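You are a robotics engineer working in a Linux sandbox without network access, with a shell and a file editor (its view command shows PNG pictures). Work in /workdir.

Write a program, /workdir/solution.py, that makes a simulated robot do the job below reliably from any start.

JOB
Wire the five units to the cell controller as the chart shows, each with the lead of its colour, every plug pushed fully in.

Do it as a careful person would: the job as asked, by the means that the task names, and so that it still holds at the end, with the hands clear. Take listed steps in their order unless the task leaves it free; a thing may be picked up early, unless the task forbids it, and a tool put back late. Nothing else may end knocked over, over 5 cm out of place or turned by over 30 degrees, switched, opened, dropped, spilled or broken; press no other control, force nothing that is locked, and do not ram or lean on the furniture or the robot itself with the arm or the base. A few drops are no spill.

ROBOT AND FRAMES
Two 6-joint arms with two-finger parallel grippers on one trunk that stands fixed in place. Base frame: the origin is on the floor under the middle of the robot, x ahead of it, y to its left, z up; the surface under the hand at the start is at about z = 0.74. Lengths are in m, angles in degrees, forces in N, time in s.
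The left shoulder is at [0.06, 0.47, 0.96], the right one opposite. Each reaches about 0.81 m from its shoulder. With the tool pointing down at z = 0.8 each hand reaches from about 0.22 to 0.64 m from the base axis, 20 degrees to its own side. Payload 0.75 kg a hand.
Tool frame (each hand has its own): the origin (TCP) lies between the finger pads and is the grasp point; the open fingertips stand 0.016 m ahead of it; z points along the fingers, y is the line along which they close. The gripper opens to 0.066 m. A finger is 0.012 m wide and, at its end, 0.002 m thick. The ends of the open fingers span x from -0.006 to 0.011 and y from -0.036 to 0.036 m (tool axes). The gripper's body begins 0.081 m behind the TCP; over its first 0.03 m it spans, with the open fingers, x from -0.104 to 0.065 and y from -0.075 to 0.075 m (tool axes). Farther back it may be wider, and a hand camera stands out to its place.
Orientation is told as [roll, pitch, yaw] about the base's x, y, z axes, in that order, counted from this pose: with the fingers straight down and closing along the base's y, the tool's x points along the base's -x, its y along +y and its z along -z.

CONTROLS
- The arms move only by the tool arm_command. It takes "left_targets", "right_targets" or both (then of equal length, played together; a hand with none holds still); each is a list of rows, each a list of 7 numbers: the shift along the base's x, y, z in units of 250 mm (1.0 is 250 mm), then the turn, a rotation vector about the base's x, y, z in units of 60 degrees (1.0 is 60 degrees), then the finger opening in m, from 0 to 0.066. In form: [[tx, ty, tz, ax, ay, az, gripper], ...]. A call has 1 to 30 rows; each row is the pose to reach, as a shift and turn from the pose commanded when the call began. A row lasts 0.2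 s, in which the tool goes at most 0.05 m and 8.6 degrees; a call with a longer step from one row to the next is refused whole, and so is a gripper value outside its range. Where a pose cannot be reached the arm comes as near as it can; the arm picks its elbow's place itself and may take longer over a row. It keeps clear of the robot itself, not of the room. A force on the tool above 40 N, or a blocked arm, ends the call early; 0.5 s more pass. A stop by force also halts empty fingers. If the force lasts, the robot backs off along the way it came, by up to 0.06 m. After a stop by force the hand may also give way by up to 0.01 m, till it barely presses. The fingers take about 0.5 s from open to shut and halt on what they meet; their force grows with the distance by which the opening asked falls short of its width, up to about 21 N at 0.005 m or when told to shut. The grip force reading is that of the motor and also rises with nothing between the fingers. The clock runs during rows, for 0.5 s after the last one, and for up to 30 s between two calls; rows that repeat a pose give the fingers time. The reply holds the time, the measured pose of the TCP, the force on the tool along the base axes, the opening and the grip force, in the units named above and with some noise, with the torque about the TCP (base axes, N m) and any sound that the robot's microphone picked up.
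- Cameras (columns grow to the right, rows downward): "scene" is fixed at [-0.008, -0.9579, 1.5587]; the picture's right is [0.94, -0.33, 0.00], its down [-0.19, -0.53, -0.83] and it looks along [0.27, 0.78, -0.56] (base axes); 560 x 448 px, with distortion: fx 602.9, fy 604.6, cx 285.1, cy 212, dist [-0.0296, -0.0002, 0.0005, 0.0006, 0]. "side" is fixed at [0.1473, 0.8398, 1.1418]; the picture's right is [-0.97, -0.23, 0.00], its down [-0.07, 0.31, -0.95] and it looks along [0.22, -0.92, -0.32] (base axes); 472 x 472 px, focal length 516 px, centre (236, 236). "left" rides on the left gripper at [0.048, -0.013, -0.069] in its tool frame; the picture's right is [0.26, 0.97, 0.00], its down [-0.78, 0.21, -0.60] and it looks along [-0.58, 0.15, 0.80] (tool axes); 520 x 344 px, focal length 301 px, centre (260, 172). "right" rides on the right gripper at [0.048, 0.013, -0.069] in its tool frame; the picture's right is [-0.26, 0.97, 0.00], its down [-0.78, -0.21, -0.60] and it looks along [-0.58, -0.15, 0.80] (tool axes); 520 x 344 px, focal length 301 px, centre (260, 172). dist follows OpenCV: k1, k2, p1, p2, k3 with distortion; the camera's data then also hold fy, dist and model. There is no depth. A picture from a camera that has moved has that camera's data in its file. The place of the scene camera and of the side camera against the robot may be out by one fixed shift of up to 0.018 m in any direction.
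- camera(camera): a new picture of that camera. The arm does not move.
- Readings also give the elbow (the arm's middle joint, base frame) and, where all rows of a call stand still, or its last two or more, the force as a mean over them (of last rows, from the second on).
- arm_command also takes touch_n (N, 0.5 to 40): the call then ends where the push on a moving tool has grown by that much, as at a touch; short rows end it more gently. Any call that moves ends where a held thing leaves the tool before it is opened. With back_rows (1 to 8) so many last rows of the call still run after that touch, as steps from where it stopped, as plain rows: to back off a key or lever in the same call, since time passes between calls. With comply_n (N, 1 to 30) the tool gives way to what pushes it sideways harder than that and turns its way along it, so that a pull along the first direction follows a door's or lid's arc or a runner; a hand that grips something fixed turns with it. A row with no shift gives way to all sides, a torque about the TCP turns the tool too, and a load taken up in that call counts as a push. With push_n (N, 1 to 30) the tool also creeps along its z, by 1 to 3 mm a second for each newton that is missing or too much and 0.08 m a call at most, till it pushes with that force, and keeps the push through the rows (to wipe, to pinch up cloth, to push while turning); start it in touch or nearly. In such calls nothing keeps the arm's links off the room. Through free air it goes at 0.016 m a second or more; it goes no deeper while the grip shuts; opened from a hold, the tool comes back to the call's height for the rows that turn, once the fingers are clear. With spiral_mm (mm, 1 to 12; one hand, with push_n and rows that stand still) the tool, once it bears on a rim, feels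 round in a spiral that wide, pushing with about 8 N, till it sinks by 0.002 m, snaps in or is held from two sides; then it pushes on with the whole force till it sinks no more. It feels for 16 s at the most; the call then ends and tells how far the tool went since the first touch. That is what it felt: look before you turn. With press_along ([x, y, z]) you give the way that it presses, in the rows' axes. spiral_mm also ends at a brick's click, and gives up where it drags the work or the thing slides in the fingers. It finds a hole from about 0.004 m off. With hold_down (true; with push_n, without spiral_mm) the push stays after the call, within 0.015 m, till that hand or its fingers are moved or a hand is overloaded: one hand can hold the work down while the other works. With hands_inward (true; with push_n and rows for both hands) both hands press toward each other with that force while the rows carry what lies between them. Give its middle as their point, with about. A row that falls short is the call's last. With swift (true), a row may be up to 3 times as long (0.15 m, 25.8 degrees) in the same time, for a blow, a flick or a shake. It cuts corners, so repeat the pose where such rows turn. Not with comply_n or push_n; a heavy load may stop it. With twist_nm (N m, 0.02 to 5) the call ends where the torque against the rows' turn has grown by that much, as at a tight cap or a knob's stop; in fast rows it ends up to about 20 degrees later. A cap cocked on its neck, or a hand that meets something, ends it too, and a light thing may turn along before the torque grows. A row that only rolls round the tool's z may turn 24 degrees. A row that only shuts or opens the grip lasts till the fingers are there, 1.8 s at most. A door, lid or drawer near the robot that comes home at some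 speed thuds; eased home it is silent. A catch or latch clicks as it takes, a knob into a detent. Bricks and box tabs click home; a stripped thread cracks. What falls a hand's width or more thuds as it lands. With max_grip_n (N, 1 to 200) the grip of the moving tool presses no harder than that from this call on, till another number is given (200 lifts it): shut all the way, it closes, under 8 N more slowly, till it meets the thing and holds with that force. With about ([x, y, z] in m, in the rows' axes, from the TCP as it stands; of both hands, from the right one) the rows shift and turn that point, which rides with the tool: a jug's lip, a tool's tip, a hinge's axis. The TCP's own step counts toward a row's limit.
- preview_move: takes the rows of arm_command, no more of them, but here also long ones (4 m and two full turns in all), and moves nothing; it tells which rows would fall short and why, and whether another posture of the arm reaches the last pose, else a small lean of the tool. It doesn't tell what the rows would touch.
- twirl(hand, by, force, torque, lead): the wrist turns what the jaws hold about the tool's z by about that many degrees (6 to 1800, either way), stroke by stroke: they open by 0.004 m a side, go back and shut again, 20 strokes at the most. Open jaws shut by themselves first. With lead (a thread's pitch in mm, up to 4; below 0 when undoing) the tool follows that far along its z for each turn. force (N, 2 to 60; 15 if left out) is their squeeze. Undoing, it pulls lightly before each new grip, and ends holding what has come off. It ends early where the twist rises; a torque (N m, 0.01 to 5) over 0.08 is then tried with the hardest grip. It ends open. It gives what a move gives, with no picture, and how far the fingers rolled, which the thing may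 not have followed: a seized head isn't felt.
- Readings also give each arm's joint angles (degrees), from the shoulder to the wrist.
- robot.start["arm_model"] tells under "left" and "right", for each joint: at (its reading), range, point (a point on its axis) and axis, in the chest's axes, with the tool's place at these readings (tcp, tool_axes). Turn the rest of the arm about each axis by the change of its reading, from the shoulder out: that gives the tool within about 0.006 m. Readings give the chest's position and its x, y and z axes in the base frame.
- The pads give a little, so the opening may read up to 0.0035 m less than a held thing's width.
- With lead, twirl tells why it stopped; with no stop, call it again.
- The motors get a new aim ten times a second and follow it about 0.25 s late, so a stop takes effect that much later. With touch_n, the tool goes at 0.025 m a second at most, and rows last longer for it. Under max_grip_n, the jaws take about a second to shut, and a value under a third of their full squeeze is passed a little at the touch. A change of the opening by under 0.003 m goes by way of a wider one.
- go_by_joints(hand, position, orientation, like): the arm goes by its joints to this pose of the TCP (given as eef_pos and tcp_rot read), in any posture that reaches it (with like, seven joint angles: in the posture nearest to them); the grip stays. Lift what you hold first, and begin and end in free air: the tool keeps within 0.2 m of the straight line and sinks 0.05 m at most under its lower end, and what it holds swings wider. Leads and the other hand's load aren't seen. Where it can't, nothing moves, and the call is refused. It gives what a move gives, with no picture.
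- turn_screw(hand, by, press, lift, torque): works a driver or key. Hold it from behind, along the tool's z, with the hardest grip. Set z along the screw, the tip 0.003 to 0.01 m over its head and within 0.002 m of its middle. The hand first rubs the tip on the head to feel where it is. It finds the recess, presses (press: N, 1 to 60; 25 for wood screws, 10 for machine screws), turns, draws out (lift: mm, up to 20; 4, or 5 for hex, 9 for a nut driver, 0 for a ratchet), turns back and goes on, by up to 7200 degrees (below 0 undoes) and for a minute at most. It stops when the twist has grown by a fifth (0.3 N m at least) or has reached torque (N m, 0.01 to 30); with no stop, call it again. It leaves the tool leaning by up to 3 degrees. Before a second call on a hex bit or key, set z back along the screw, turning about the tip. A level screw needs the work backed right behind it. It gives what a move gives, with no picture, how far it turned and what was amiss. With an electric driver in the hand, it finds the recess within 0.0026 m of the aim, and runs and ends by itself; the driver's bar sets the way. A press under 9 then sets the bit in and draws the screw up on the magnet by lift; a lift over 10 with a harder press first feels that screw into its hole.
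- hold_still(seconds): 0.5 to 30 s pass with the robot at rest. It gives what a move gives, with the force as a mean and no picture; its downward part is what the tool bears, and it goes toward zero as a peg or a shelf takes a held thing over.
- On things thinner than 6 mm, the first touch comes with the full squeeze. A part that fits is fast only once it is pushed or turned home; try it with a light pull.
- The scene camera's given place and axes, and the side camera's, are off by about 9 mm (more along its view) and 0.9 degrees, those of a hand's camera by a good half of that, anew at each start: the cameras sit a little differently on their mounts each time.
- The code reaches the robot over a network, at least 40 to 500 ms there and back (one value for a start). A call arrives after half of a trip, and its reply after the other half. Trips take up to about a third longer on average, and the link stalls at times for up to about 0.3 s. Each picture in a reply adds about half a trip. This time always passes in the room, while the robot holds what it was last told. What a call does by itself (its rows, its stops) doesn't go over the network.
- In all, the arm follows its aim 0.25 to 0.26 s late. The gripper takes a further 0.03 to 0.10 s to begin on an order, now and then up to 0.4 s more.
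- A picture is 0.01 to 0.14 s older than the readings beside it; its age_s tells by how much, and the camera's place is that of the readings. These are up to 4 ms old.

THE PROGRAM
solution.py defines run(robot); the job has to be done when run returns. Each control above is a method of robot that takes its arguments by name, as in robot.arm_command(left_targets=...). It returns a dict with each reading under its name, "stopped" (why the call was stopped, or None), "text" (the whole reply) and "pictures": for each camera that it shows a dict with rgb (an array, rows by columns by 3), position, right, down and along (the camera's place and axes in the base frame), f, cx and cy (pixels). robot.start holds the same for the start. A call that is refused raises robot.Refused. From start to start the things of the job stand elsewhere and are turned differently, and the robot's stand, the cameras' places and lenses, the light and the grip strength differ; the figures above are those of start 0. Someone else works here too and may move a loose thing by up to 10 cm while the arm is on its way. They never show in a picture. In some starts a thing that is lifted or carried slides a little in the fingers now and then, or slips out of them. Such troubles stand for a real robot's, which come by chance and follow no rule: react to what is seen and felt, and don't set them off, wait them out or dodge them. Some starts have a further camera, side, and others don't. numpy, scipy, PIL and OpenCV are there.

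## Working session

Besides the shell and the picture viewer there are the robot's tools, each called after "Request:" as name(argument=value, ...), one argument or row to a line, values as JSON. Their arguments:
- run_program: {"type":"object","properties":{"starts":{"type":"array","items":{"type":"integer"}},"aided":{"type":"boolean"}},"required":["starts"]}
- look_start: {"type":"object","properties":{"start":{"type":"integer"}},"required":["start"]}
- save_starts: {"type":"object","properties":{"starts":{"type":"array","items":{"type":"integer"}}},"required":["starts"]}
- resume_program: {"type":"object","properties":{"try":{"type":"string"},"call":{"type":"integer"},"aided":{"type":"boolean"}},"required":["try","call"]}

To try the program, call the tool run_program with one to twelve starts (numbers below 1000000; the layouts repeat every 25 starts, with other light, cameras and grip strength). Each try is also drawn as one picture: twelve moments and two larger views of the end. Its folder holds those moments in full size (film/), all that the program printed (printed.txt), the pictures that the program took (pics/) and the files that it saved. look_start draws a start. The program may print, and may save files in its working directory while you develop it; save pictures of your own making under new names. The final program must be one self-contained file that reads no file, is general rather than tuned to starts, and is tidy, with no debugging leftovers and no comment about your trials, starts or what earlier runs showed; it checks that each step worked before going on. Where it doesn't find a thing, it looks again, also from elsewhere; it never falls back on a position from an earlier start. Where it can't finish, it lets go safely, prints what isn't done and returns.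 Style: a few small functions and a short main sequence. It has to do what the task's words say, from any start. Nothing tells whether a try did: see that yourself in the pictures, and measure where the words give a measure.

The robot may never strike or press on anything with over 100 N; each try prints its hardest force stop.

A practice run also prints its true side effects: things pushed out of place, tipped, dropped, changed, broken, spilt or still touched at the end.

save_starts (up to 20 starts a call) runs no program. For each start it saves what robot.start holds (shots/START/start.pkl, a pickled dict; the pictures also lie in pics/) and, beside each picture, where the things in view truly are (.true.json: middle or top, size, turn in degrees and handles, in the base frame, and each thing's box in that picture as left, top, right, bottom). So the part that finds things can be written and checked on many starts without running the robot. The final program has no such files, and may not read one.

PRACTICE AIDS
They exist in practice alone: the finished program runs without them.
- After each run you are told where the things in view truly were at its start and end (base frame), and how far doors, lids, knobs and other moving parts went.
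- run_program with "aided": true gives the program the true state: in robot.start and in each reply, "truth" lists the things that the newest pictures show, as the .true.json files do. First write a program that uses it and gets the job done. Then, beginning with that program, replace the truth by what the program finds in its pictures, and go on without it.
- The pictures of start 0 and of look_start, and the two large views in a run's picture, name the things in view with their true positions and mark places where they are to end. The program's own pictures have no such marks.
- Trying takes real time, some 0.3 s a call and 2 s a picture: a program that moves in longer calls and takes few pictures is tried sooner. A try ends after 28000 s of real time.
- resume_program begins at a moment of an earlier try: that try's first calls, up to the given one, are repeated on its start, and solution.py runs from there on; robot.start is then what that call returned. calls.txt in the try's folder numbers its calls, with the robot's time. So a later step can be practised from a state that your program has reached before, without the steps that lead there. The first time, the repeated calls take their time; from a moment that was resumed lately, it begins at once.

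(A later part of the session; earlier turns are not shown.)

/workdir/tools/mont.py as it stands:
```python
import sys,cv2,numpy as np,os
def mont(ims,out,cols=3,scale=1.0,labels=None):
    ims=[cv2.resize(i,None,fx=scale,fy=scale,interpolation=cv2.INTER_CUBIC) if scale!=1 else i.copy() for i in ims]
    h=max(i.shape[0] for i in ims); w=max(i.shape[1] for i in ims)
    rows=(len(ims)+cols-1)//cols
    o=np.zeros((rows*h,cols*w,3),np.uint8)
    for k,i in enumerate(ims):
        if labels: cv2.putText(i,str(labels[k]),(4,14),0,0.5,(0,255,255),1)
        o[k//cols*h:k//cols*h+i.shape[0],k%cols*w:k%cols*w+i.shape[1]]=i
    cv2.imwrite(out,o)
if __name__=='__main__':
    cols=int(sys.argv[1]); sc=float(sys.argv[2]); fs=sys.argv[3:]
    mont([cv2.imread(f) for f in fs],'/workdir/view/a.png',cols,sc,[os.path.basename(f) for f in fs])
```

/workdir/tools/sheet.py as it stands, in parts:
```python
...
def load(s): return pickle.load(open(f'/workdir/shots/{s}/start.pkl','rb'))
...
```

View /workdir/view/a.png

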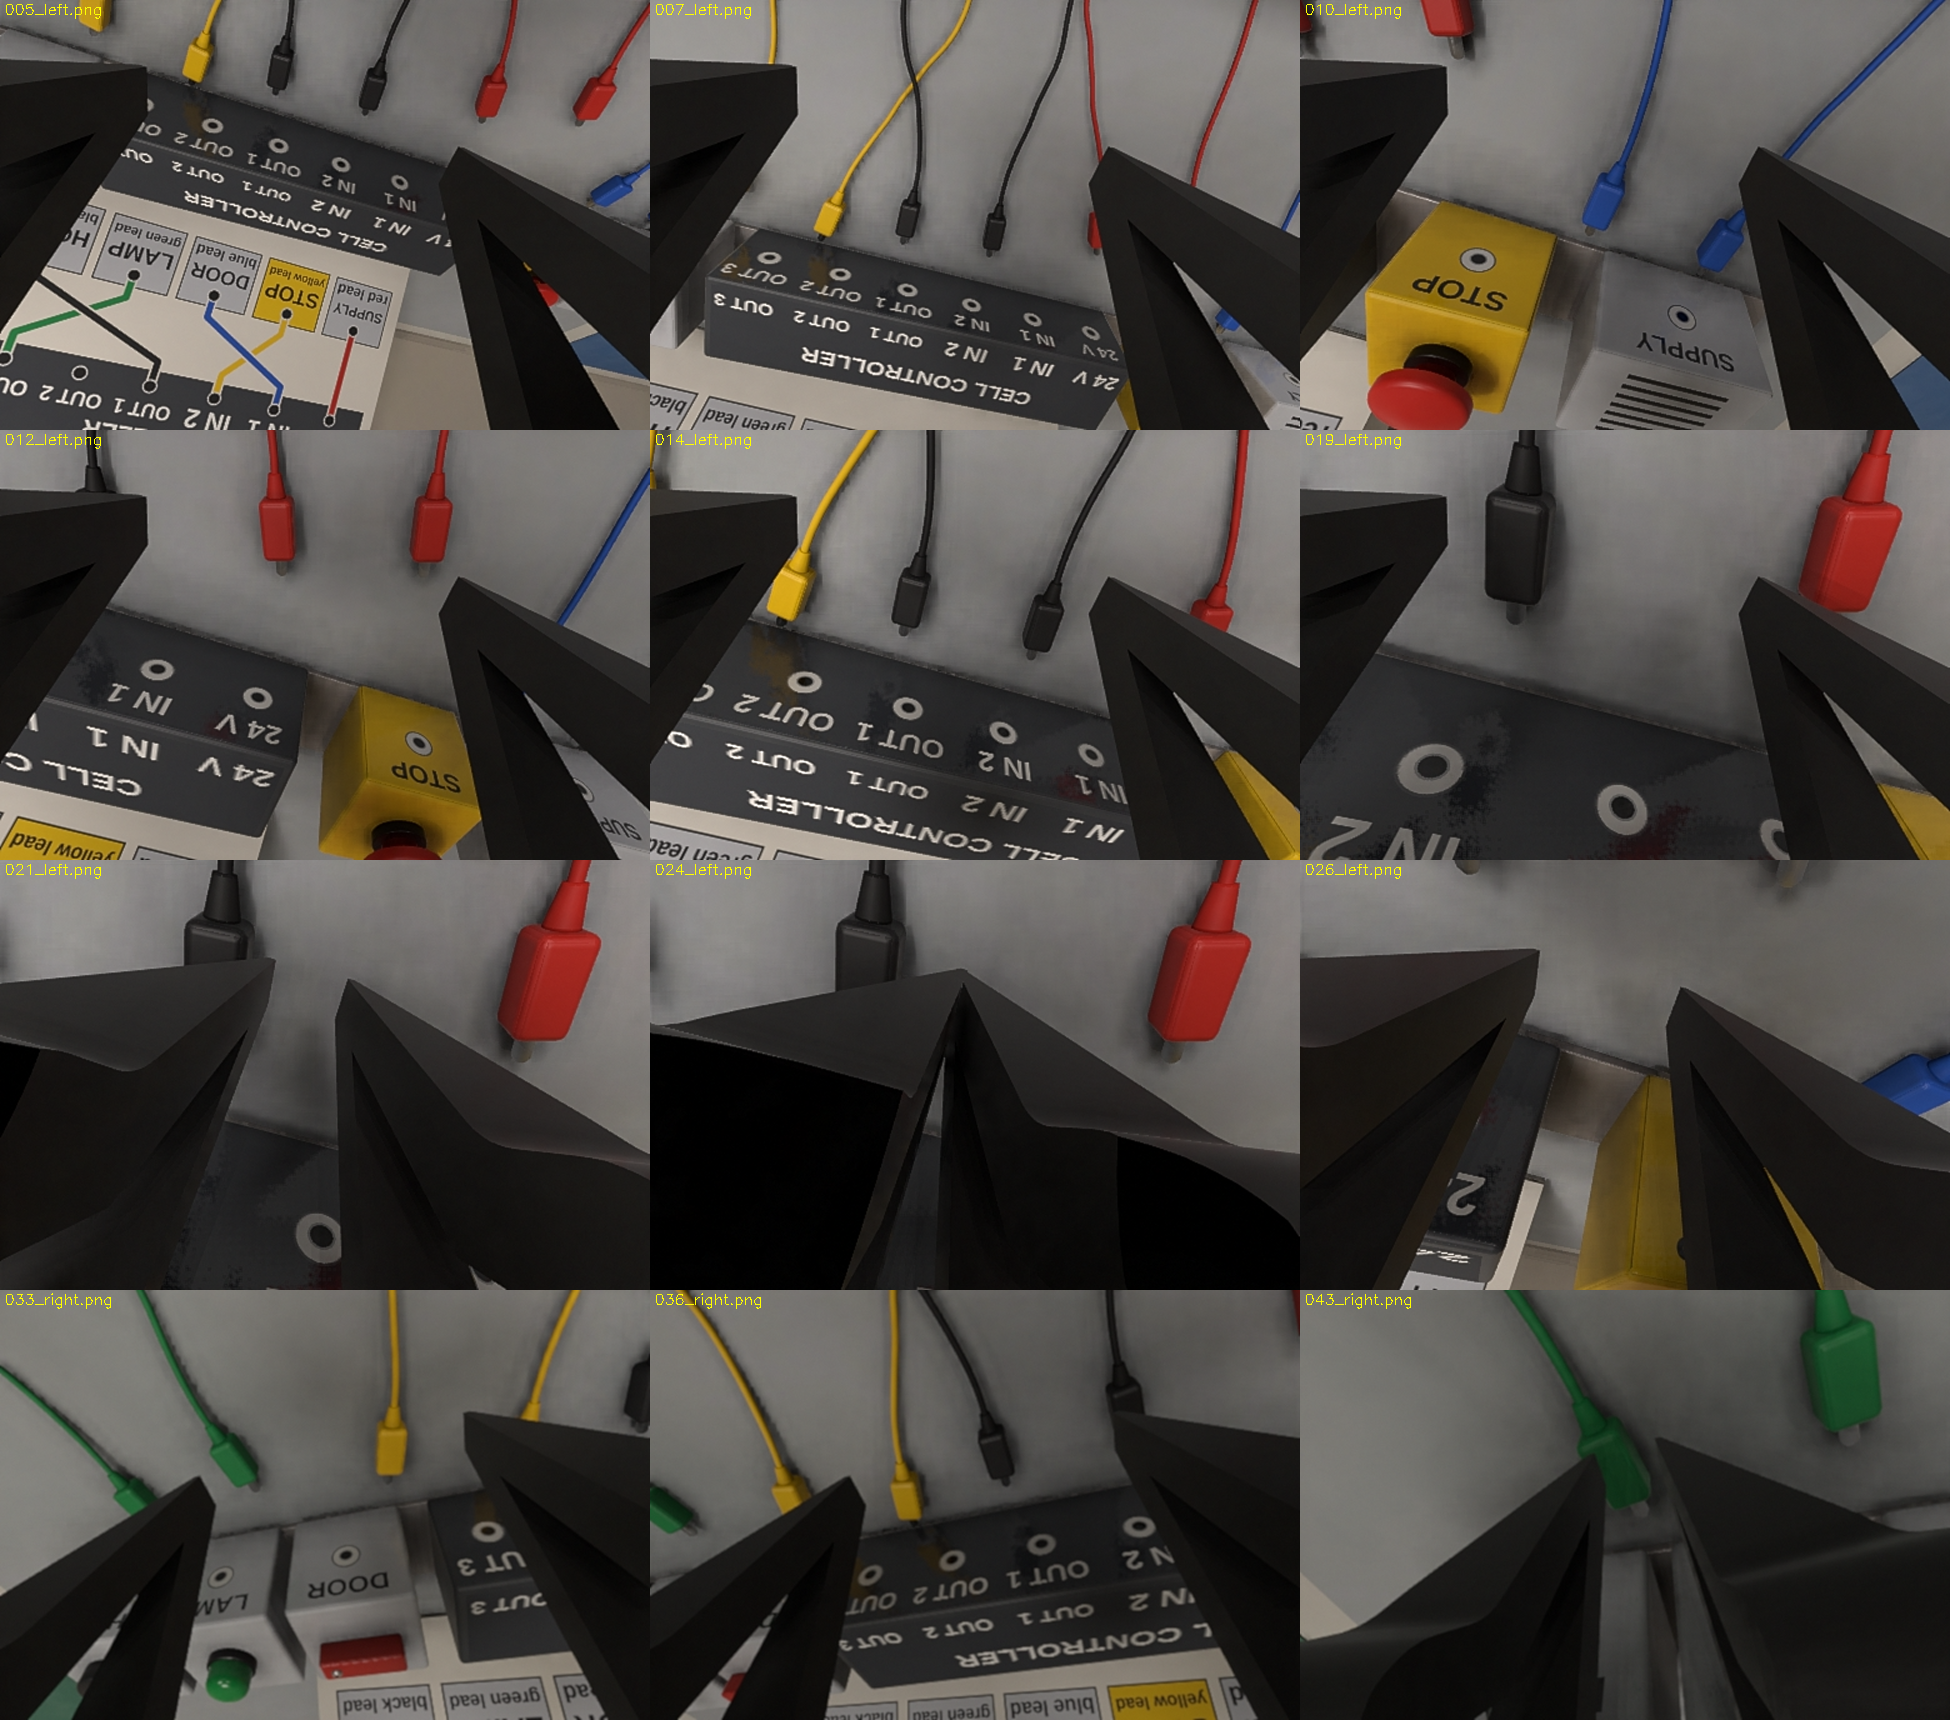

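```bash
cd /workdir; cat > solution.py <<'E'
import numpy as np, pickle, time
from scipy.spatial.transform import Rotation as Rot
R0=np.diag([-1.,1,-1])
def rot(rpy): return Rot.from_euler('xyz',rpy,degrees=True)
def run(robot):
    log=[('start',dict(robot.start))]
    cmd={h:(np.array(robot.start[h+'_eef_pos']),rot(robot.start[h+'_tcp_rot'])) for h in('left','right')}
    def go(h,p,rpy,g=0.066,step=0.04,pic=True,quiet=False):
        p0,r0=cmd[h]; p=np.array(p); r=rot(rpy)
        rv=(r*r0.inv()).as_rotvec(degrees=True); d=p-p0
        n=int(max(np.linalg.norm(d)/step,np.linalg.norm(rv)/7))+1
        rows=[[*(d*k/n/0.25),*(rv*k/n/60),g] for k in range(1,n+1)]
        rep=robot.arm_command(**{h+'_targets':[[float(x) for x in r_] for r_ in rows]})
        cmd[h]=(p,r)
        if not quiet: print(h[0],p,rpy,'->',np.round((rep[h+'_eef_pos']-p)*1000,1),rep[h+'_tcp_rot'],rep[h+'_force'],rep['stopped'] or '')
        e=dict(rep); e['cmd']=(h,p,rpy)
        if pic:
            e['pictures']=robot.camera(camera=h)['pictures']
        log.append((h,e)); return rep
    go('right',[0.33,-0.35,1.0],[0,0,0],pic=False)
    for h,s in (('left',1),('right',-1)):
        for p,rpy,g in [([0.36,0.30,0.93],[0,0,0],.066),([0.36,0.2,0.93],[0,-15,0],.066),([0.38,0.1,0.90],[0,-15,0],.066),([0.40,0.0,0.88],[-15,-20,0],.066),
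                      ([0.40,0.1,0.83],[0,-30,0],.066),([0.40,0.2,0.83],[0,-30,0],.04),([0.40,0.3,0.83],[0,-30,0],.03),([0.40,0.3,0.83],[0,-30,-25],.066),([0.40,0.25,0.83],[0,-10,25],.066),
                      ([0.45,0.25,0.80],[0,-30,0],.066),([0.45,0.12,0.80],[-20,-30,0],.066),([0.45,0.03,0.80],[-20,-30,0],.066),([0.38,0.15,0.82],[0,15,0],.066)]:
            rep=go(h,[p[0],s*p[1],p[2]],[s*rpy[0],rpy[1],s*rpy[2]],g)
        if s==1: print(rep['text'])
        P=np.array([0.44,0.12*s,0.81])
        go(h,P,[0,-30,0],pic=False)
        if s==1:
          for ax in range(3):
            for d in (2,2,2,2,-2,-2,-2,-2,-2,-2):
                P=P+np.eye(3)[ax]*d/1000; go(h,P,[0,-30,0],pic=False)
        go(h,[0.33,0.35*s,1.0],[0,0,0],pic=False)
    pickle.dump(log,open('log.pkl','wb'))
E
```

```text
(no output)
```

Request:
run_program(
  starts=[0],
  aided=true,
)

```text
start 0: the program ran to its end; ended at 94 s after 87 calls; force stops 0; side effects: none; picture: runs/004_start0/film.png
truly, at the start (base frame, m): blue lead middle [0.335, 0.336, 0.743]; blue plug middle [0.468, 0.364, 0.747], turned -93.0 degrees; blue plug middle [0.464, 0.294, 0.747], turned -93.0 degrees; red lead middle [0.285, 0.129, 0.743]; red plug middle [0.397, 0.206, 0.747], turned -70.0 degrees; red plug middle [0.421, 0.14, 0.747], turned -70.0 degrees; black lead middle [0.319, 0.011, 0.743]; black plug middle [0.446, 0.06, 0.747], turned -83.0 degrees; black plug middle [0.454, -0.009, 0.747], turned -88.0 degrees; yellow lead middle [0.334, -0.071, 0.743]; yellow plug middle [0.47, -0.067, 0.747], turned -102.0 degrees; yellow plug middle [0.454, -0.135, 0.747], turned -103.0 degrees; green lead middle [0.319, -0.281, 0.743]; green plug middle [0.441, -0.22, 0.747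], turned -79.0 degrees; green plug middle [0.455, -0.289, 0.747], turned -79.0 degrees; wiring chart middle [0.722, -0.021, 0.873], turned -94.0 degrees
truly, at the end (base frame, m): blue lead middle [0.335, 0.336, 0.743]; blue plug middle [0.468, 0.364, 0.747], turned -93.0 degrees; blue plug middle [0.464, 0.294, 0.747], turned -93.0 degrees; red lead middle [0.285, 0.129, 0.743]; red plug middle [0.397, 0.206, 0.747], turned -70.0 degrees; red plug middle [0.421, 0.14, 0.747], turned -70.0 degrees; black lead middle [0.319, 0.011, 0.743]; black plug middle [0.446, 0.06, 0.747], turned -83.0 degrees; black plug middle [0.454, -0.009, 0.747], turned -88.0 degrees; yellow lead middle [0.334, -0.071, 0.743]; yellow plug middle [0.47, -0.067, 0.747], turned -102.0 degrees; yellow plug middle [0.454, -0.135, 0.747], turned -103.0 degrees; green lead middle [0.319, -0.281, 0.743]; green plug middle [0.441, -0.22, 0.747], turned -79.0 degrees; green plug middle [0.455, -0.289, 0.747], turned -79.0 degrees
 8.4, -1.8] 
l [0.436 0.116 0.81 ] [0, -30, 0] -> [-4.6  7.2 -6.2] [0.5, -29.6, -0.7] [-6.9, 9.7, -0.3] 
l [0.436 0.116 0.812] [0, -30, 0] -> [-4.8  7.4 -8.1] [0.6, -29.6, -0.7] [-5.9, 8.5, -1.7] 
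l [0.436 0.116 0.814] [0, -30, 0] -> [ -5.1   7.7 -10.1] [0.8, -29.4, -0.7] [-3.6, 6.8, -2.6] 
l [0.436 0.116 0.816] [0, -30, 0] -> [ -5.7   7.7 -11.8] [1.0, -29.2, -0.8] [-3.9, 6.5, -4.0] 
l [0.436 0.116 0.818] [0, -30, 0] -> [ -6.2   8.  -13.8] [1.3, -29.1, -0.9] [-1.8, 4.2, -6.1] 
l [0.436 0.116 0.816] [0, -30, 0] -> [ -6.    7.8 -11.4] [1.2, -29.1, -0.9] [-2.2, 3.5, -2.7] 
l [0.436 0.116 0.814] [0, -30, 0] -> [-5.7  7.3 -8.7] [1.1, -29.3, -0.8] [-4.0, 4.6, 0.3] 
l [0.436 0.116 0.812] [0, -30, 0] -> [-4.8  6.1 -6.2] [0.8, -29.5, -0.7] [-4.1, 3.7, 0.6] 
l [0.436 0.116 0.81 ] [0, -30, 0] -> [-4.1  5.1 -3.5] [0.5, -29.7, -0.6] [-2.2, 2.0, 0.6] 
l [0.436 0.116 0.808] [0, -30, 0] -> [-3.5  4.  -1.1] [0.2, -29.9, -0.5] [-2.2, 2.5, 2.7] 
l [0.436 0.116 0.806] [0, -30, 0] -> [-2.8  3.7  1.1] [0.0, -30.1, -0.3] [-3.0, 3.1, 4.6] 
l [0.33 0.35 1.  ] [0, 0, 0] -> [-3.5 -0.1 -5.2] [0.2, 0.8, -0.2] [-1.8, 0.7, -7.3] 
r [ 0.36 -0.3   0.93] [0, 0, 0] -> [-5.1 -4.5  7.3] [0.6, 0.1, 0.0] [-9.7, -6.2, -1.2] 
r [ 0.36 -0.2   0.93] [0, -15, 0] -> [-3.3 -7.1  4.1] [0.4, -14.5, -0.1] [-8.2, -8.1, 0.3] 
r [ 0.38 -0.1   0.9 ] [0, -15, 0] -> [-3.9 -6.1  2.7] [0.6, -14.9, 0.1] [-8.1, -12.0, -2.1] 
r [ 0.4  -0.    0.88] [15, -20, 0] -> [-1.5 -8.2  0.2] [14.6, -19.8, -0.1] [-8.8, -13.4, 1.4] 
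r [ 0.4  -0.1   0.83] [0, -30, 0] -> [ -2.7  -3.8 -14. ] [-1.4, -28.8, 1.1] [7.9, 13.7, -6.9] 
r [ 0.4  -0.2   0.83] [0, -30, 0] -> [-3.2 -2.5 -5.5] [-1.0, -29.3, 0.9] [8.2, 11.0, -6.1] 
r [ 0.4  -0.3   0.83] [0, -30, 0] -> [-4.6 -1.3 -2.4] [-0.4, -29.4, 0.3] [9.2, 7.9, -5.9] 
r [ 0.4  -0.3   0.83] [0, -30, 25] -> [-4.5 -1.5 -2. ] [0.5, -28.9, 26.0] [11.4, 6.6, -7.4] 
r [ 0.4  -0.25  0.83] [0, -10, -25] -> [-3.5 -4.2  6.1] [0.4, -10.7, -24.7] [-9.4, -8.7, 1.1] 
r [ 0.45 -0.25  0.8 ] [0, -30, 0] -> [-1.3  1.   9.1] [0.8, -30.6, -0.2] [1.2, 2.5, 4.7] 
r [ 0.45 -0.12  0.8 ] [20, -30, 0] -> [-3.7 -9.2  3.5] [19.9, -30.1, -0.2] [-8.6, -8.4, 5.2] 
r [ 0.45 -0.03  0.8 ] [20, -30, 0] -> [-2.  -7.3  2.1] [20.3, -30.3, -0.3] [-8.5, -11.2, 3.8] 
r [ 0.38 -0.15  0.82] [0, 15, 0] -> [-6.5 -4.6 -6.1] [-0.6, 15.4, -0.2] [-5.7, -4.7, -4.3] 
r [ 0.44 -0.12  0.81] [0, -30, 0] -> [-2.9 -6.  -6.4] [-0.5, -29.3, 0.2] [7.0, 9.2, -3.5] 
r [ 0.33 -0.35  1.  ] [0, 0, 0] -> [-1.1  0.2 -5.2] [0.1, 1.1, 0.2] [0.1, -0.4, -8.6]
```

```bash
cd /workdir; head -80 runs/004_start0/printed.txt; cd runs/004_start0/pics; python3 /workdir/tools/mont.py 4 0.9 $(ls *left.png | tail -n +2 | head -12)
```

```text
r [ 0.33 -0.35  1.  ] [0, 0, 0] -> [-0.8  1.7  2.6] [0.0, 0.6, 0.1] [10.7, 5.5, 4.0] 
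l [0.36 0.3  0.93] [0, 0, 0] -> [-1.7  0.8  8.4] [-0.8, -0.6, 0.1] [1.3, -1.4, 5.9] 
l [0.36 0.2  0.93] [0, -15, 0] -> [-4.8  6.5  0.2] [-0.3, -14.7, 0.0] [-8.3, 10.2, -1.4] 
l [0.38 0.1  0.9 ] [0, -15, 0] -> [-2.9  7.2  1.3] [-0.3, -15.1, -0.1] [-8.2, 12.2, -0.8] 
l [0.4  0.   0.88] [-15, -20, 0] -> [-3.   7.7 -2.4] [-14.3, -19.8, 0.0] [-9.1, 15.9, 0.5] 
l [0.4  0.1  0.83] [0, -30, 0] -> [ -4.    6.5 -13.1] [1.3, -29.4, -0.8] [8.2, -13.3, -4.8] 
l [0.4  0.2  0.83] [0, -30, 0] -> [-4.   1.6 -6.4] [0.6, -29.5, -0.9] [6.7, -10.1, -4.5] 
l [0.4  0.3  0.83] [0, -30, 0] -> [-4.4  0.1 -2.5] [0.0, -29.3, 0.1] [8.9, -6.7, -4.8] 
l [0.4  0.3  0.83] [0, -30, -25] -> [-4.6  1.4 -4.4] [-0.3, -28.7, -25.9] [7.5, -4.9, -6.3] 
l [0.4  0.25 0.83] [0, -10, 25] -> [-3.5  5.8  1.4] [0.0, -10.4, 24.7] [-10.3, 8.2, 0.0] 
l [0.45 0.25 0.8 ] [0, -30, 0] -> [-1.4 -0.2  5.6] [-1.1, -30.4, 0.5] [2.3, -3.4, 4.4] 
l [0.45 0.12 0.8 ] [-20, -30, 0] -> [-3.3  8.   0.7] [-19.4, -30.0, -0.2] [-7.2, 8.1, 4.8] 
l [0.45 0.03 0.8 ] [-20, -30, 0] -> [-2.   7.1 -2.4] [-19.8, -30.1, 0.0] [-9.2, 11.6, 2.9] 
l [0.38 0.15 0.82] [0, 15, 0] -> [-5.6  5.2 -6.5] [0.4, 15.3, 0.3] [-9.5, 6.8, -1.2] 
t: 28.2
left_eef_pos: [0.3744, 0.1552, 0.8135]
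left_tcp_rot: [0.4, 15.3, 0.3]
left_force: [-9.5, 6.8, -1.2]
left_ft_torque: [-0.07, -0.2, 0.01]
left_width: 0.066
left_finger_force: 0.0
left_joint angles: [40.7, 37.1, 0.0, 84.4, 10.2, 70.7, 36.5]
left_elbow: [0.2328, 0.3188, 1.1631]
right_eef_pos: [0.3284, -0.3507, 1.0027]
right_tcp_rot: [0.4, 0.5, -0.1]
right_force: [4.3, 1.9, -1.0]
right_ft_torque: [-0.06, 0.06, -0.03]
right_width: 0.0658
right_finger_force: 0.0
right_joint angles: [23.6, -11.0, 0.0, 113.2, 0.6, 78.1, 23.5]
right_elbow: [0.0629, -0.4685, 1.2646]
left joints allow a turn about the tool's z of: [210.0, -130.0]
chest position: [-0.0, 0.0, 0.9598]
chest axes: [[1.0, 0.0, 0.0], [0.0, 1.0, 0.0], [0.0, 0.0, 1.0]]
l [0.44 0.12 0.81] [0, -30, 0] -> [-1.2  3.9 -3.3] [0.3, -29.8, -0.4] [7.0, -8.0, -0.2] 
l [0.442 0.12  0.81 ] [0, -30, 0] -> [-3.3  3.9 -3.5] [0.3, -29.9, -0.5] [1.6, -3.2, 0.1] 
l [0.444 0.12  0.81 ] [0, -30, 0] -> [-4.4  4.8 -3.6] [0.4, -29.8, -0.7] [-2.8, 2.7, 0.9] 
l [0.446 0.12  0.81 ] [0, -30, 0] -> [-5.9  5.3 -3.7] [0.5, -29.7, -0.7] [-6.1, 7.6, 1.5] 
l [0.448 0.12  0.81 ] [0, -30, 0] -> [-5.5  4.6 -2. ] [0.3, -29.8, -0.6] [-9.4, 10.2, 1.9] 
l [0.446 0.12  0.81 ] [0, -30, 0] -> [-3.1  4.4 -1.8] [0.2, -29.9, -0.5] [-0.1, -1.2, 2.3] 
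l [0.444 0.12  0.81 ] [0, -30, 0] -> [-2.1  3.5 -1.7] [0.0, -29.9, -0.3] [3.7, -3.7, 1.0] 
l [0.442 0.12  0.81 ] [0, -30, 0] -> [-1.3  3.3 -2.5] [0.0, -30.0, -0.2] [5.8, -7.1, -0.1] 
l [0.44 0.12 0.81] [0, -30, 0] -> [-1.1  4.  -4. ] [0.2, -29.9, -0.3] [5.9, -5.4, 0.5] 
l [0.438 0.12  0.81 ] [0, -30, 0] -> [-2.   4.  -5.6] [0.4, -29.8, -0.4] [6.6, -9.0, -0.5] 
l [0.436 0.12  0.81 ] [0, -30, 0] -> [-2.3  5.2 -7.2] [0.6, -29.6, -0.6] [7.9, -9.3, -2.2] 
l [0.436 0.122 0.81 ] [0, -30, 0] -> [-4.   4.5 -9.2] [0.8, -29.5, -0.8] [7.1, -9.8, -3.7] 
l [0.436 0.124 0.81 ] [0, -30, 0] -> [ -4.8   3.9 -10.6] [1.0, -29.4, -1.0] [7.3, -11.6, -3.7] 
l [0.436 0.126 0.81 ] [0, -30, 0] -> [ -4.9   4.3 -11.8] [1.1, -29.2, -1.0] [9.0, -11.1, -5.6] 
l [0.436 0.128 0.81 ] [0, -30, 0] -> [ -5.4   4.2 -13.3] [1.3, -29.1, -1.1] [8.1, -13.3, -5.8] 
l [0.436 0.126 0.81 ] [0, -30, 0] -> [ -5.4   6.4 -13.2] [1.3, -29.1, -1.1] [3.9, -5.7, -4.7] 
l [0.436 0.124 0.81 ] [0, -30, 0] -> [ -5.5   8.4 -13.1] [1.2, -29.1, -1.0] [-3.0, 4.1, -4.5] 
l [0.436 0.122 0.81 ] [0, -30, 0] -> [ -5.9   8.8 -11.9] [1.2, -29.2, -1.0] [-3.9, 6.6, -4.3] 
l [0.436 0.12  0.81 ] [0, -30, 0] -> [-4.4  7.8 -9.2] [0.8, -29.4, -0.7] [-5.4, 7.9, -1.9] 
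l [0.436 0.118 0.81 ] [0, -30, 0] -> [-4.6  8.1 -8.3] [0.7, -29.5, -0.7] [-6.1, 8.4, -1.8] 
l [0.436 0.116 0.81 ] [0, -30, 0] -> [-4.6  7.2 -6.2] [0.5, -29.6, -0.7] [-6.9, 9.7, -0.3] 
l [0.436 0.116 0.812] [0, -30, 0] -> [-4.8  7.4 -8.1] [0.6, -29.6, -0.7] [-5.9, 8.5, -1.7] 
l [0.436 0.116 0.814] [0, -30, 0] -> [ -5.1   7.7 -10.1] [0.8, -29.4, -0.7] [-3.6, 6.8, -2.6] 
l [0.436 0.116 0.816] [0, -30, 0] -> [ -5.7   7.7 -11.8] [1.0, -29.2, -0.8] [-3.9, 6.5, -4.0] 
l [0.436 0.116 0.818] [0, -30, 0] -> [ -6.2   8.  -13.8] [1.3, -29.1, -0.9] [-1.8, 4.2, -6.1] 
l [0.436 0.116 0.816] [0, -30, 0] -> [ -6.    7.8 -11.4] [1.2, -29.1, -0.9] [-2.2, 3.5, -2.7] 
l [0.436 0.116 0.814] [0, -30, 0] -> [-5.7  7.3 -8.7] [1.1, -29.3, -0.8] [-4.0, 4.6, 0.3] 
l [0.436 0.116 0.812] [0, -30, 0] -> [-4.8  6.1 -6.2] [0.8, -29.5, -0.7] [-4.1, 3.7, 0.6] 
l [0.436 0.116 0.81 ] [0, -30, 0] -> [-4.1  5.1 -3.5] [0.5, -29.7, -0.6] [-2.2, 2.0, 0.6] 
l [0.436 0.116 0.808] [0, -30, 0] -> [-3.5  4.  -1.1] [0.2, -29.9, -0.5] [-2.2, 2.5, 2.7] 
l [0.436 0.116 0.806] [0, -30, 0] -> [-2.8  3.7  1.1] [0.0, -30.1, -0.3] [-3.0, 3.1, 4.6] 
l [0.33 0.35 1.  ] [0, 0, 0] -> [-3.5 -0.1 -5.2] [0.2, 0.8, -0.2] [-1.8, 0.7, -7.3] 
r [ 0.36 -0.3   0.93] [0, 0, 0] -> [-5.1 -4.5  7.3] [0.6, 0.1, 0.0] [-9.7, -6.2, -1.2] 
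r [ 0.36 -0.2   0.93] [0, -15, 0] -> [-3.3 -7.1  4.1] [0.4, -14.5, -0.1] [-8.2, -8.1, 0.3] 
r [ 0.38 -0.1   0.9 ] [0, -15, 0] -> [-3.9 -6.1  2.7] [0.6, -14.9, 0.1] [-8.1, -12.0, -2.1] 
r [ 0.4  -0.    0.88] [15, -20, 0] -> [-1.5 -8.2  0.2] [14.6, -19.8, -0.1] [-8.8, -13.4, 1.4] 
r [ 0.4  -0.1   0.83] [0, -30, 0] -> [ -2.7  -3.8 -14. ] [-1.4, -28.8, 1.1] [7.9, 13.7, -6.9] 
r [ 0.4  -0.2   0.83] [0, -30, 0] -> [-3.2 -2.5 -5.5] [-1.0, -29.3, 0.9] [8.2, 11.0, -6.1] 
r [ 0.4  -0.3   0.83] [0, -30, 0] -> [-4.6 -1.3 -2.4] [-0.4, -29.4, 0.3] [9.2, 7.9, -5.9] 
r [ 0.4  -0.3   0.83] [0, -30, 25] -> [-4.5 -1.5 -2. ] [0.5, -28.9, 26.0] [11.4, 6.6, -7.4] 
r [ 0.4  -0.25  0.83] [0, -10, -25] -> [-3.5 -4.2  6.1] [0.4, -10.7, -24.7] [-9.4, -8.7, 1.1] 
r [ 0.45 -0.25  0.8 ] [0, -30, 0] -> [-1.3  1.   9.1] [0.8, -30.6, -0.2] [1.2, 2.5, 4.7] 
r [ 0.45 -0.12  0.8 ] [20, -30, 0] -> [-3.7 -9.2  3.5] [19.9, -30.1, -0.2] [-8.6, -8.4, 5.2] 
r [ 0.45 -0.03  0.8 ] [20, -30, 0] -> [-2.  -7.3  2.1] [20.3, -30.3, -0.3] [-8.5, -11.2, 3.8] 
r [ 0.38 -0.15  0.82] [0, 15, 0] -> [-6.5 -4.6 -6.1] [-0.6, 15.4, -0.2] [-5.7, -4.7, -4.3] 
r [ 0.44 -0.12  0.81] [0, -30, 0] -> [-2.9 -6.  -6.4] [-0.5, -29.3, 0.2] [7.0, 9.2, -3.5] 
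```

View /workdir/view/a.png

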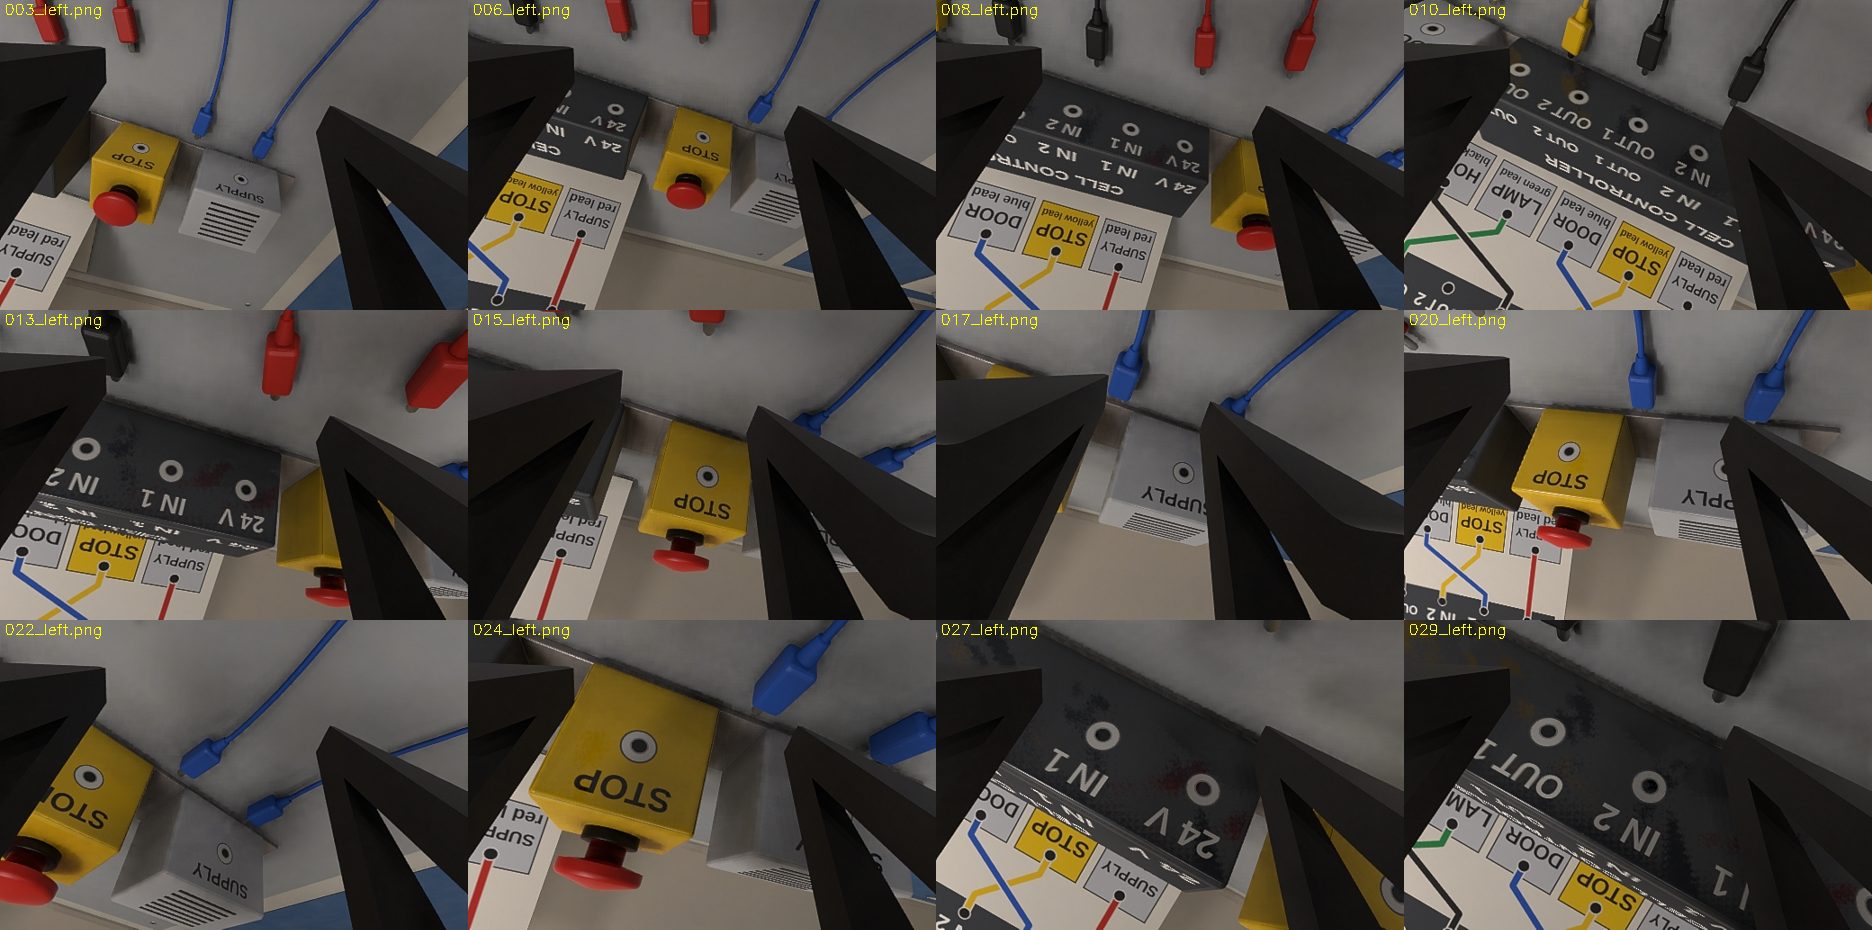

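```bash
cd /workdir; cat > tools/kin.py <<'E'
import numpy as np
from scipy.spatial.transform import Rotation as Rot
R0=np.diag([-1.,1,-1])
IDX=[0,1,3,4,5,6]
class Kin:
    def __init__(s,start,h):
        m=start['arm_model'][h]; c=np.array(start['chest position'])
        s.at=np.radians(np.array(m['at'])[IDX]); s.pt=np.array(m['point'])[IDX]+c; s.ax=np.array(m['axis'])[IDX]
        s.ax/=np.linalg.norm(s.ax,axis=1)[:,None]
        s.p=np.array(m['tcp'])+c; s.R=Rot.from_matrix(np.array(m['tool_axes']).T).as_matrix()
    def fk(s,q):
        R=np.eye(3); t=np.zeros(3); A=[];P=[]
        for a,p,d in zip(s.ax,s.pt,q-s.at):
            A.append(R@a);P.append(R@p+t)
            r=Rot.from_rotvec(a*d).as_matrix(); t=t+R@(p-r@p); R=R@r
        tcp=R@s.p+t; A=np.array(A)
        return tcp,R@s.R,np.vstack([np.cross(A,tcp-np.array(P)).T,A.T])
    def ik(s,p,R,q):
        for _ in range(30):
            t,r,J=s.fk(q); e=np.r_[p-t,Rot.from_matrix(R@r.T).as_rotvec()]
            q=q+np.clip(np.linalg.solve(J.T@J+1e-6*np.eye(6),J.T@e),-.3,.3)
        return q
def rpy2R(a): return Rot.from_euler('xyz',a,degrees=True).as_matrix()@R0
E
cat > tools/j.py <<'E'
import sys; sys.path.insert(0,'tools')
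from kin import *; import pickle
np.set_printoptions(precision=2,suppress=True,linewidth=200)
L=pickle.load(open('runs/004_start0/log.pkl','rb'))
K={h:Kin(L[0][1],h) for h in('left','right')}
qp=None
for h,e in L[1:]:
    q=np.radians(np.array(e[h+'_joint angles'])[IDX]); p,R,J=K[h].fk(q)
    qm=K[h].ik(np.array(e[h+'_eef_pos']),rpy2R(e[h+'_tcp_rot']),q)
    qc=K[h].ik(e['cmd'][1],rpy2R(e['cmd'][2]),q)
    print(h[0],'fkerr',(p-e[h+'_eef_pos'])*1000,'cmd-q',np.degrees(qc-qm),'dq',np.degrees(qm-qp) if qp is not None else '', np.array(e[h+'_force']))
    qp=qm
E
python3 tools/j.py
```

```text
r fkerr [ 0.27 -0.09 -0.1 ] cmd-q [-0.2  -0.24  0.75 -0.25 -1.06 -0.05] dq  [10.7  5.5  4. ]
l fkerr [ 0.23 -0.06 -0.15] cmd-q [ 0.21  1.54 -0.18 -0.44 -0.45  0.3 ] dq [  5.16  11.52  -0.02   0.21 -12.96   5.22] [ 1.3 -1.4  5.9]
l fkerr [ 0.19 -0.1   0.1 ] cmd-q [ 0.37  1.42 -1.81 -0.52  0.51  0.58] dq [ 17.7    4.44  -2.6  -13.29 -10.61  24.28] [-8.3 10.2 -1.4]
l fkerr [ 0.41  0.19 -0.34] cmd-q [ 0.29  1.62 -2.4  -0.02  1.15  0.23] dq [  6.74  17.64 -19.98  -1.19   3.47   6.61] [-8.2 12.2 -0.8]
l fkerr [-0.13 -0.11 -0.19] cmd-q [ 0.09  0.99 -2.1   0.41  0.4  -0.41] dq [  2.92  10.89 -11.46   2.77 -13.31   0.44] [-9.1 15.9  0.5]
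l fkerr [ 0.25 -0.05 -0.38] cmd-q [-0.01 -0.85 -1.38  0.84  0.76 -0.87] dq [  0.34  -2.48  20.   -28.61  -4.06  24.65] [  8.2 -13.3  -4.8]
l fkerr [ 0.15  0.04 -0.11] cmd-q [-0.19 -0.48 -0.72  0.54  0.54 -0.29] dq [ -8.48 -11.47  19.54  -7.64 -10.78   1.97] [  6.7 -10.1  -4.5]
l fkerr [-0.16  0.28 -0.33] cmd-q [-0.27  0.01 -0.43 -1.03  0.    0.53] dq [-12.97  -9.3   14.75  -7.76  -9.87  -1.6 ] [ 8.9 -6.7 -4.8]
l fkerr [-0.44 -0.01 -0.46] cmd-q [ 0.38 -0.29 -0.25 -9.6  -0.64 10.66] dq [ -8.82  -1.52   2.79  54.39 -13.84 -83.97] [ 7.5 -4.9 -6.3]
l fkerr [-0.    0.42 -0.66] cmd-q [ 0.21  1.17 -1.68  0.6   0.72 -0.  ] dq [ 10.3    9.69 -23.73 -12.08  38.48  68.99] [-10.3   8.2   0. ]
l fkerr [ 0.08 -0.21  0.11] cmd-q [ 0.1   1.2  -0.83  0.12  0.71 -0.35] dq [  0.03   4.25   6.2  -40.43 -23.53  14.2 ] [ 2.3 -3.4  4.4]
l fkerr [ 0.17  0.34 -0.29] cmd-q [ 0.32  1.05 -1.74  2.52  0.21 -2.12] dq [  6.17   7.17 -10.    18.9  -13.42 -14.2 ] [-7.2  8.1  4.8]
l fkerr [-0.34  0.25 -0.73] cmd-q [ 0.26  0.69 -1.97  1.97  1.07 -1.82] dq [  7.95   9.49 -18.25   4.58  10.11   1.11] [-9.2 11.6  2.9]
l fkerr [0.22 0.26 0.15] cmd-q [ 0.01  0.36 -2.19 -0.02  1.36  0.04] dq [-10.48  -2.7   -5.5   40.17  52.66 -35.18] [-9.5  6.8 -1.2]
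l fkerr [-0.11  0.22 -0.6 ] cmd-q [ 0.23  0.09 -0.92  0.37  0.61 -0.08] dq [ 10.39  -3.12  12.16 -50.49 -33.88  44.34] [ 7.  -8.  -0.2]
l fkerr [ 0.03  0.09 -0.65] cmd-q [-0.    0.28 -1.39  0.79  0.78 -0.62] dq [ 0.03 -0.01  0.11 -0.25 -0.13  0.17] [ 1.6 -3.2  0.1]
l fkerr [-0.62 -0.21 -0.75] cmd-q [-0.01  0.47 -1.72  0.76  0.88 -0.49] dq [-0.19 -0.   -0.02  0.2  -0.06 -0.51] [-2.8  2.7  0.9]
l fkerr [ 0.31  0.08 -0.25] cmd-q [-0.11  0.61 -1.97  0.73  0.8  -0.59] dq [-0.09  0.05 -0.11  0.2   0.12 -0.27] [-6.1  7.6  1.5]
l fkerr [ 0.21  0.02 -0.22] cmd-q [-0.11  0.77 -1.91  0.65  0.79 -0.53] dq [-0.2   0.02 -0.43  0.25  0.05 -0.44] [-9.4 10.2  1.9]
l fkerr [-0.01  0.26 -0.32] cmd-q [ 0.09  0.57 -1.52  0.61  0.81 -0.33] dq [-0.01  0.01 -0.02 -0.14 -0.06  0.18] [-0.1 -1.2  2.3]
l fkerr [-0.04 -0.14 -0.32] cmd-q [ 0.15  0.43 -1.22  0.44  0.81 -0.27] dq [ 0.14 -0.04  0.06 -0.   -0.04  0.31] [ 3.7 -3.7  1. ]
l fkerr [ 0.1   0.45 -0.33] cmd-q [ 0.16  0.22 -1.06  0.66  0.82 -0.54] dq [ 0.18  0.02  0.2  -0.39 -0.05  0.64] [ 5.8 -7.1 -0.1]
l fkerr [ 0.01  0.02 -0.05] cmd-q [ 0.23  0.04 -1.03  0.67  0.8  -0.46] dq [ 0.14  0.01  0.32 -0.17 -0.02  0.3 ] [ 5.9 -5.4  0.5]
l fkerr [ 0.31  0.4  -0.33] cmd-q [ 0.12 -0.15 -1.03  0.72  0.73 -0.58] dq [ 0.3   0.    0.36 -0.22  0.04  0.49] [ 6.6 -9.  -0.5]
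l fkerr [ 0.14 -0.02 -0.53] cmd-q [ 0.22 -0.24 -1.17  0.61  0.83 -0.33] dq [ 0.1  -0.09  0.49 -0.06 -0.13  0.12] [ 7.9 -9.3 -2.2]
l fkerr [0.43 0.38 0.11] cmd-q [-0.01 -0.47 -1.2   0.73  0.79 -0.55] dq [ 0.07  0.    0.46 -0.28 -0.21  0.29] [ 7.1 -9.8 -3.7]
l fkerr [ 0.03  0.38 -0.22] cmd-q [-0.13 -0.69 -1.09  0.72  0.7  -0.51] dq [-0.03 -0.    0.32 -0.14 -0.14  0.04] [  7.3 -11.6  -3.7]
l fkerr [ 0.34  0.15 -0.36] cmd-q [-0.08 -0.85 -1.01  0.48  0.65 -0.3 ] dq [-0.22 -0.07  0.36  0.07 -0.2  -0.14] [  9.  -11.1  -5.6]
l fkerr [ 0.04  0.29 -0.67] cmd-q [-0.15 -1.07 -0.92  0.49  0.55 -0.34] dq [-0.09  0.01  0.34 -0.17 -0.14  0.1 ] [  8.1 -13.3  -5.8]
l fkerr [ 0.39 -0.1   0.19] cmd-q [ 0.03 -0.82 -1.39  0.66  0.81 -0.4 ] dq [-0.02 -0.03  0.04 -0.01 -0.01 -0.01] [ 3.9 -5.7 -4.7]
l fkerr [ 0.14 -0.15 -0.11] cmd-q [ 0.2  -0.55 -1.88  0.82  1.11 -0.56] dq [-0.01 -0.04  0.05  0.   -0.06  0.08] [-3.   4.1 -4.5]
l fkerr [-0.11  0.14 -0.48] cmd-q [ 0.15 -0.31 -2.08  0.94  1.08 -0.68] dq [ 0.2  -0.02 -0.23  0.04  0.27  0.05] [-3.9  6.6 -4.3]
l fkerr [-0.    0.07 -0.38] cmd-q [ 0.24 -0.09 -1.89  0.82  1.09 -0.62] dq [ 0.08  0.01 -0.63  0.28  0.23 -0.14] [-5.4  7.9 -1.9]
l fkerr [ 0.38  0.23 -0.04] cmd-q [ 0.23  0.12 -2.12  0.96  1.21 -0.74] dq [ 0.16  0.01 -0.21  0.02  0.12  0.05] [-6.1  8.4 -1.8]
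l fkerr [-0.26 -0.   -0.67] cmd-q [ 0.18  0.38 -2.12  0.85  1.21 -0.59] dq [ 0.21 -0.02 -0.45  0.27  0.25 -0.22] [-6.9  9.7 -0.3]
l fkerr [-0.09 -0.08 -0.52] cmd-q [ 0.15  0.15 -2.15  1.08  1.3  -0.9 ] dq [ 0.03 -0.01  0.   -0.02  0.12  0.04] [-5.9  8.5 -1.7]
l fkerr [-0.02 -0.28 -0.37] cmd-q [ 0.15 -0.12 -2.04  0.92  1.19 -0.83] dq [ 0.    0.03 -0.14  0.38  0.31 -0.35] [-3.6  6.8 -2.6]
l fkerr [ 0.44  0.31 -0.19] cmd-q [ 0.11 -0.34 -1.95  0.74  1.09 -0.68] dq [ 0.04 -0.02 -0.12  0.4   0.31 -0.43] [-3.9  6.5 -4. ]
l fkerr [-0.12 -0.   -0.43] cmd-q [ 0.04 -0.6  -1.9   0.81  0.96 -0.79] dq [ 0.07  0.03 -0.09  0.14  0.35 -0.17] [-1.8  4.2 -6.1]
l fkerr [ 0.02 -0.21  0.41] cmd-q [ 0.07 -0.32 -1.85  0.52  0.82 -0.4 ] dq [-0.03 -0.05 -0.01  0.07 -0.07 -0.11] [-2.2  3.5 -2.7]
l fkerr [ 0.13  0.   -0.06] cmd-q [ 0.02 -0.04 -1.79  0.57  0.62 -0.45] dq [ 0.06 -0.04 -0.02 -0.26 -0.01  0.33] [-4.   4.6  0.3]
l fkerr [ 0.31 -0.25  0.31] cmd-q [ 0.02  0.16 -1.64  0.54  0.63 -0.38] dq [-0.01  0.04 -0.12 -0.19 -0.22  0.2 ] [-4.1  3.7  0.6]
l fkerr [ 0.24  0.14 -0.03] cmd-q [ 0.02  0.42 -1.56  0.52  0.64 -0.32] dq [-0.   -0.02 -0.05 -0.2  -0.22  0.22] [-2.2  2.   0.6]
l fkerr [ 0.12  0.26 -0.16] cmd-q [ 0.01  0.64 -1.48  0.54  0.68 -0.32] dq [ 0.02  0.02 -0.05 -0.24 -0.24  0.28] [-2.2  2.5  2.7]
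l fkerr [-0.    0.29 -0.02] cmd-q [ 0.02  0.86 -1.45  0.64  0.62 -0.46] dq [-0.01  0.02 -0.   -0.32 -0.15  0.42] [-3.   3.1  4.6]
l fkerr [ 0.33  0.06 -0.01] cmd-q [-0.2  -0.17 -0.85 -0.15  0.21  0.04] dq [-27.87 -44.35  17.3   41.11  40.29 -58.49] [-1.8  0.7 -7.3]
r fkerr [ 0.03 -0.21 -0.  ] cmd-q [ 0.58  1.86 -0.8  -0.63 -0.86  0.83] dq [  4.8   11.25  -0.96   0.48 -11.31   4.78] [-9.7 -6.2 -1.2]
r fkerr [0.39 0.11 0.17] cmd-q [ 0.72  1.6  -1.19 -0.96 -0.26  1.21] dq [ 17.71   4.58  -3.84 -13.05 -10.25  24.18] [-8.2 -8.1  0.3]
r fkerr [0.06 0.19 0.18] cmd-q [ 0.25  1.76 -2.31 -0.43  1.08  0.45] dq [  7.12  17.68 -19.46  -1.22   2.78   7.02] [ -8.1 -12.   -2.1]
r fkerr [-0.34  0.18 -0.45] cmd-q [ 0.32  1.24 -2.05  0.08  0.4  -0.01] dq [  2.65  10.79 -11.42   2.7  -13.38   0.26] [ -8.8 -13.4   1.4]
r fkerr [ 0.52 -0.05  0.03] cmd-q [ 0.15 -1.39 -0.32 -0.44  0.43  0.73] dq [  0.42  -1.7   19.   -27.67  -3.74  23.46] [ 7.9 13.7 -6.9]
r fkerr [ 0.1  -0.14 -0.26] cmd-q [-0.07 -0.47 -0.38 -0.24 -0.05  0.61] dq [ -8.44 -12.02  20.27  -8.15 -10.53   2.67] [ 8.2 11.  -6.1]
r fkerr [ 0.27  0.16 -0.47] cmd-q [-0.25  0.09 -0.58 -0.54 -0.14  0.41] dq [-12.88  -9.37  15.24  -9.06 -10.31  -0.56] [ 9.2  7.9 -5.9]
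r fkerr [ 0.16 -0.28 -0.57] cmd-q [  0.58   0.16  -0.3  -12.63  -0.85  13.93] dq [ -9.    -1.91   2.69  57.85 -13.78 -87.3 ] [11.4  6.6 -7.4]
r fkerr [ 0.35 -0.18 -0.12] cmd-q [-0.02  1.83 -1.66  0.68  0.48 -0.17] dq [ 10.72   9.49 -23.81 -15.09  38.51  72.33] [-9.4 -8.7  1.1]
r fkerr [-0.2   0.26 -0.39] cmd-q [-0.12  1.63 -0.7  -0.42  0.14  0.4 ] dq [  0.02   4.48   6.09 -39.84 -23.19  13.31] [1.2 2.5 4.7]
r fkerr [0.44 0.19 0.28] cmd-q [ 0.46  1.61 -2.27  2.64  0.59 -2.41] dq [  5.81   7.03  -9.34  18.21 -14.37 -13.13] [-8.6 -8.4  5.2]
r fkerr [ 0.25 -0.16 -0.1 ] cmd-q [ 0.3   1.34 -2.4   2.05  1.3  -2.  ] dq [  8.05   9.4  -18.36   4.67  10.26   0.95] [ -8.5 -11.2   3.8]
r fkerr [-0.32  0.07  0.04] cmd-q [-0.16  0.31 -2.03  0.08  1.06 -0.08] dq [-10.27  -1.99  -6.1   40.17  53.19 -35.26] [-5.7 -4.7 -4.3]
r fkerr [ 0.17  0.02 -0.28] cmd-q [ 0.29 -0.05 -1.21 -0.01  0.6  -0.05] dq [ 10.15  -3.03  12.62 -50.02 -34.18  44.21] [ 7.   9.2 -3.5]
r fkerr [0.   0.21 0.03] cmd-q [ 0.24 -0.69 -0.33 -0.54  0.05  0.56] dq [-27.31 -44.17  16.9   40.4   40.44 -57.45] [ 0.1 -0.4 -8.6]
```

```bash
cd /workdir; cat > tools/ov.py <<'E'
import sys; sys.path.insert(0,'tools')
from kin import *; from mont import *; import pickle
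def proj(p,X):
    R=np.array([p['right'],p['down'],p['along']]); c=(np.atleast_2d(X)-p['position'])@R.T
    return c[:,:2]/c[:,2:]*p['f']+[p['cx'],p['cy']]
if __name__=='__main__':
  L=pickle.load(open('runs/004_start0/log.pkl','rb'))
  T=L[0][1]['truth']; ims=[]
  for h,e in L[1:]:
    if not e['pictures']: continue
    p=e['pictures'][h]; im=p['rgb'][...,::-1].copy()
    for t in T:
        if 'plug' in t['name']:
            a=np.radians(t['yaw']+90); d=np.array([np.cos(a),np.sin(a),0])*.024
            u=proj(p,[np.array(t['centre'])-d,np.array(t['centre'])+d]).astype(int)
            cv2.line(im,tuple(u[0]),tuple(u[1]),(255,0,255),1)
    ims.append(im)
  mont([ims[i] for i in (0,1,2,3,8,12,13,14,15,16,21,25)],'view/a.png',3,1.0)
E
python3 tools/ov.py
```

```text
(no output)
```

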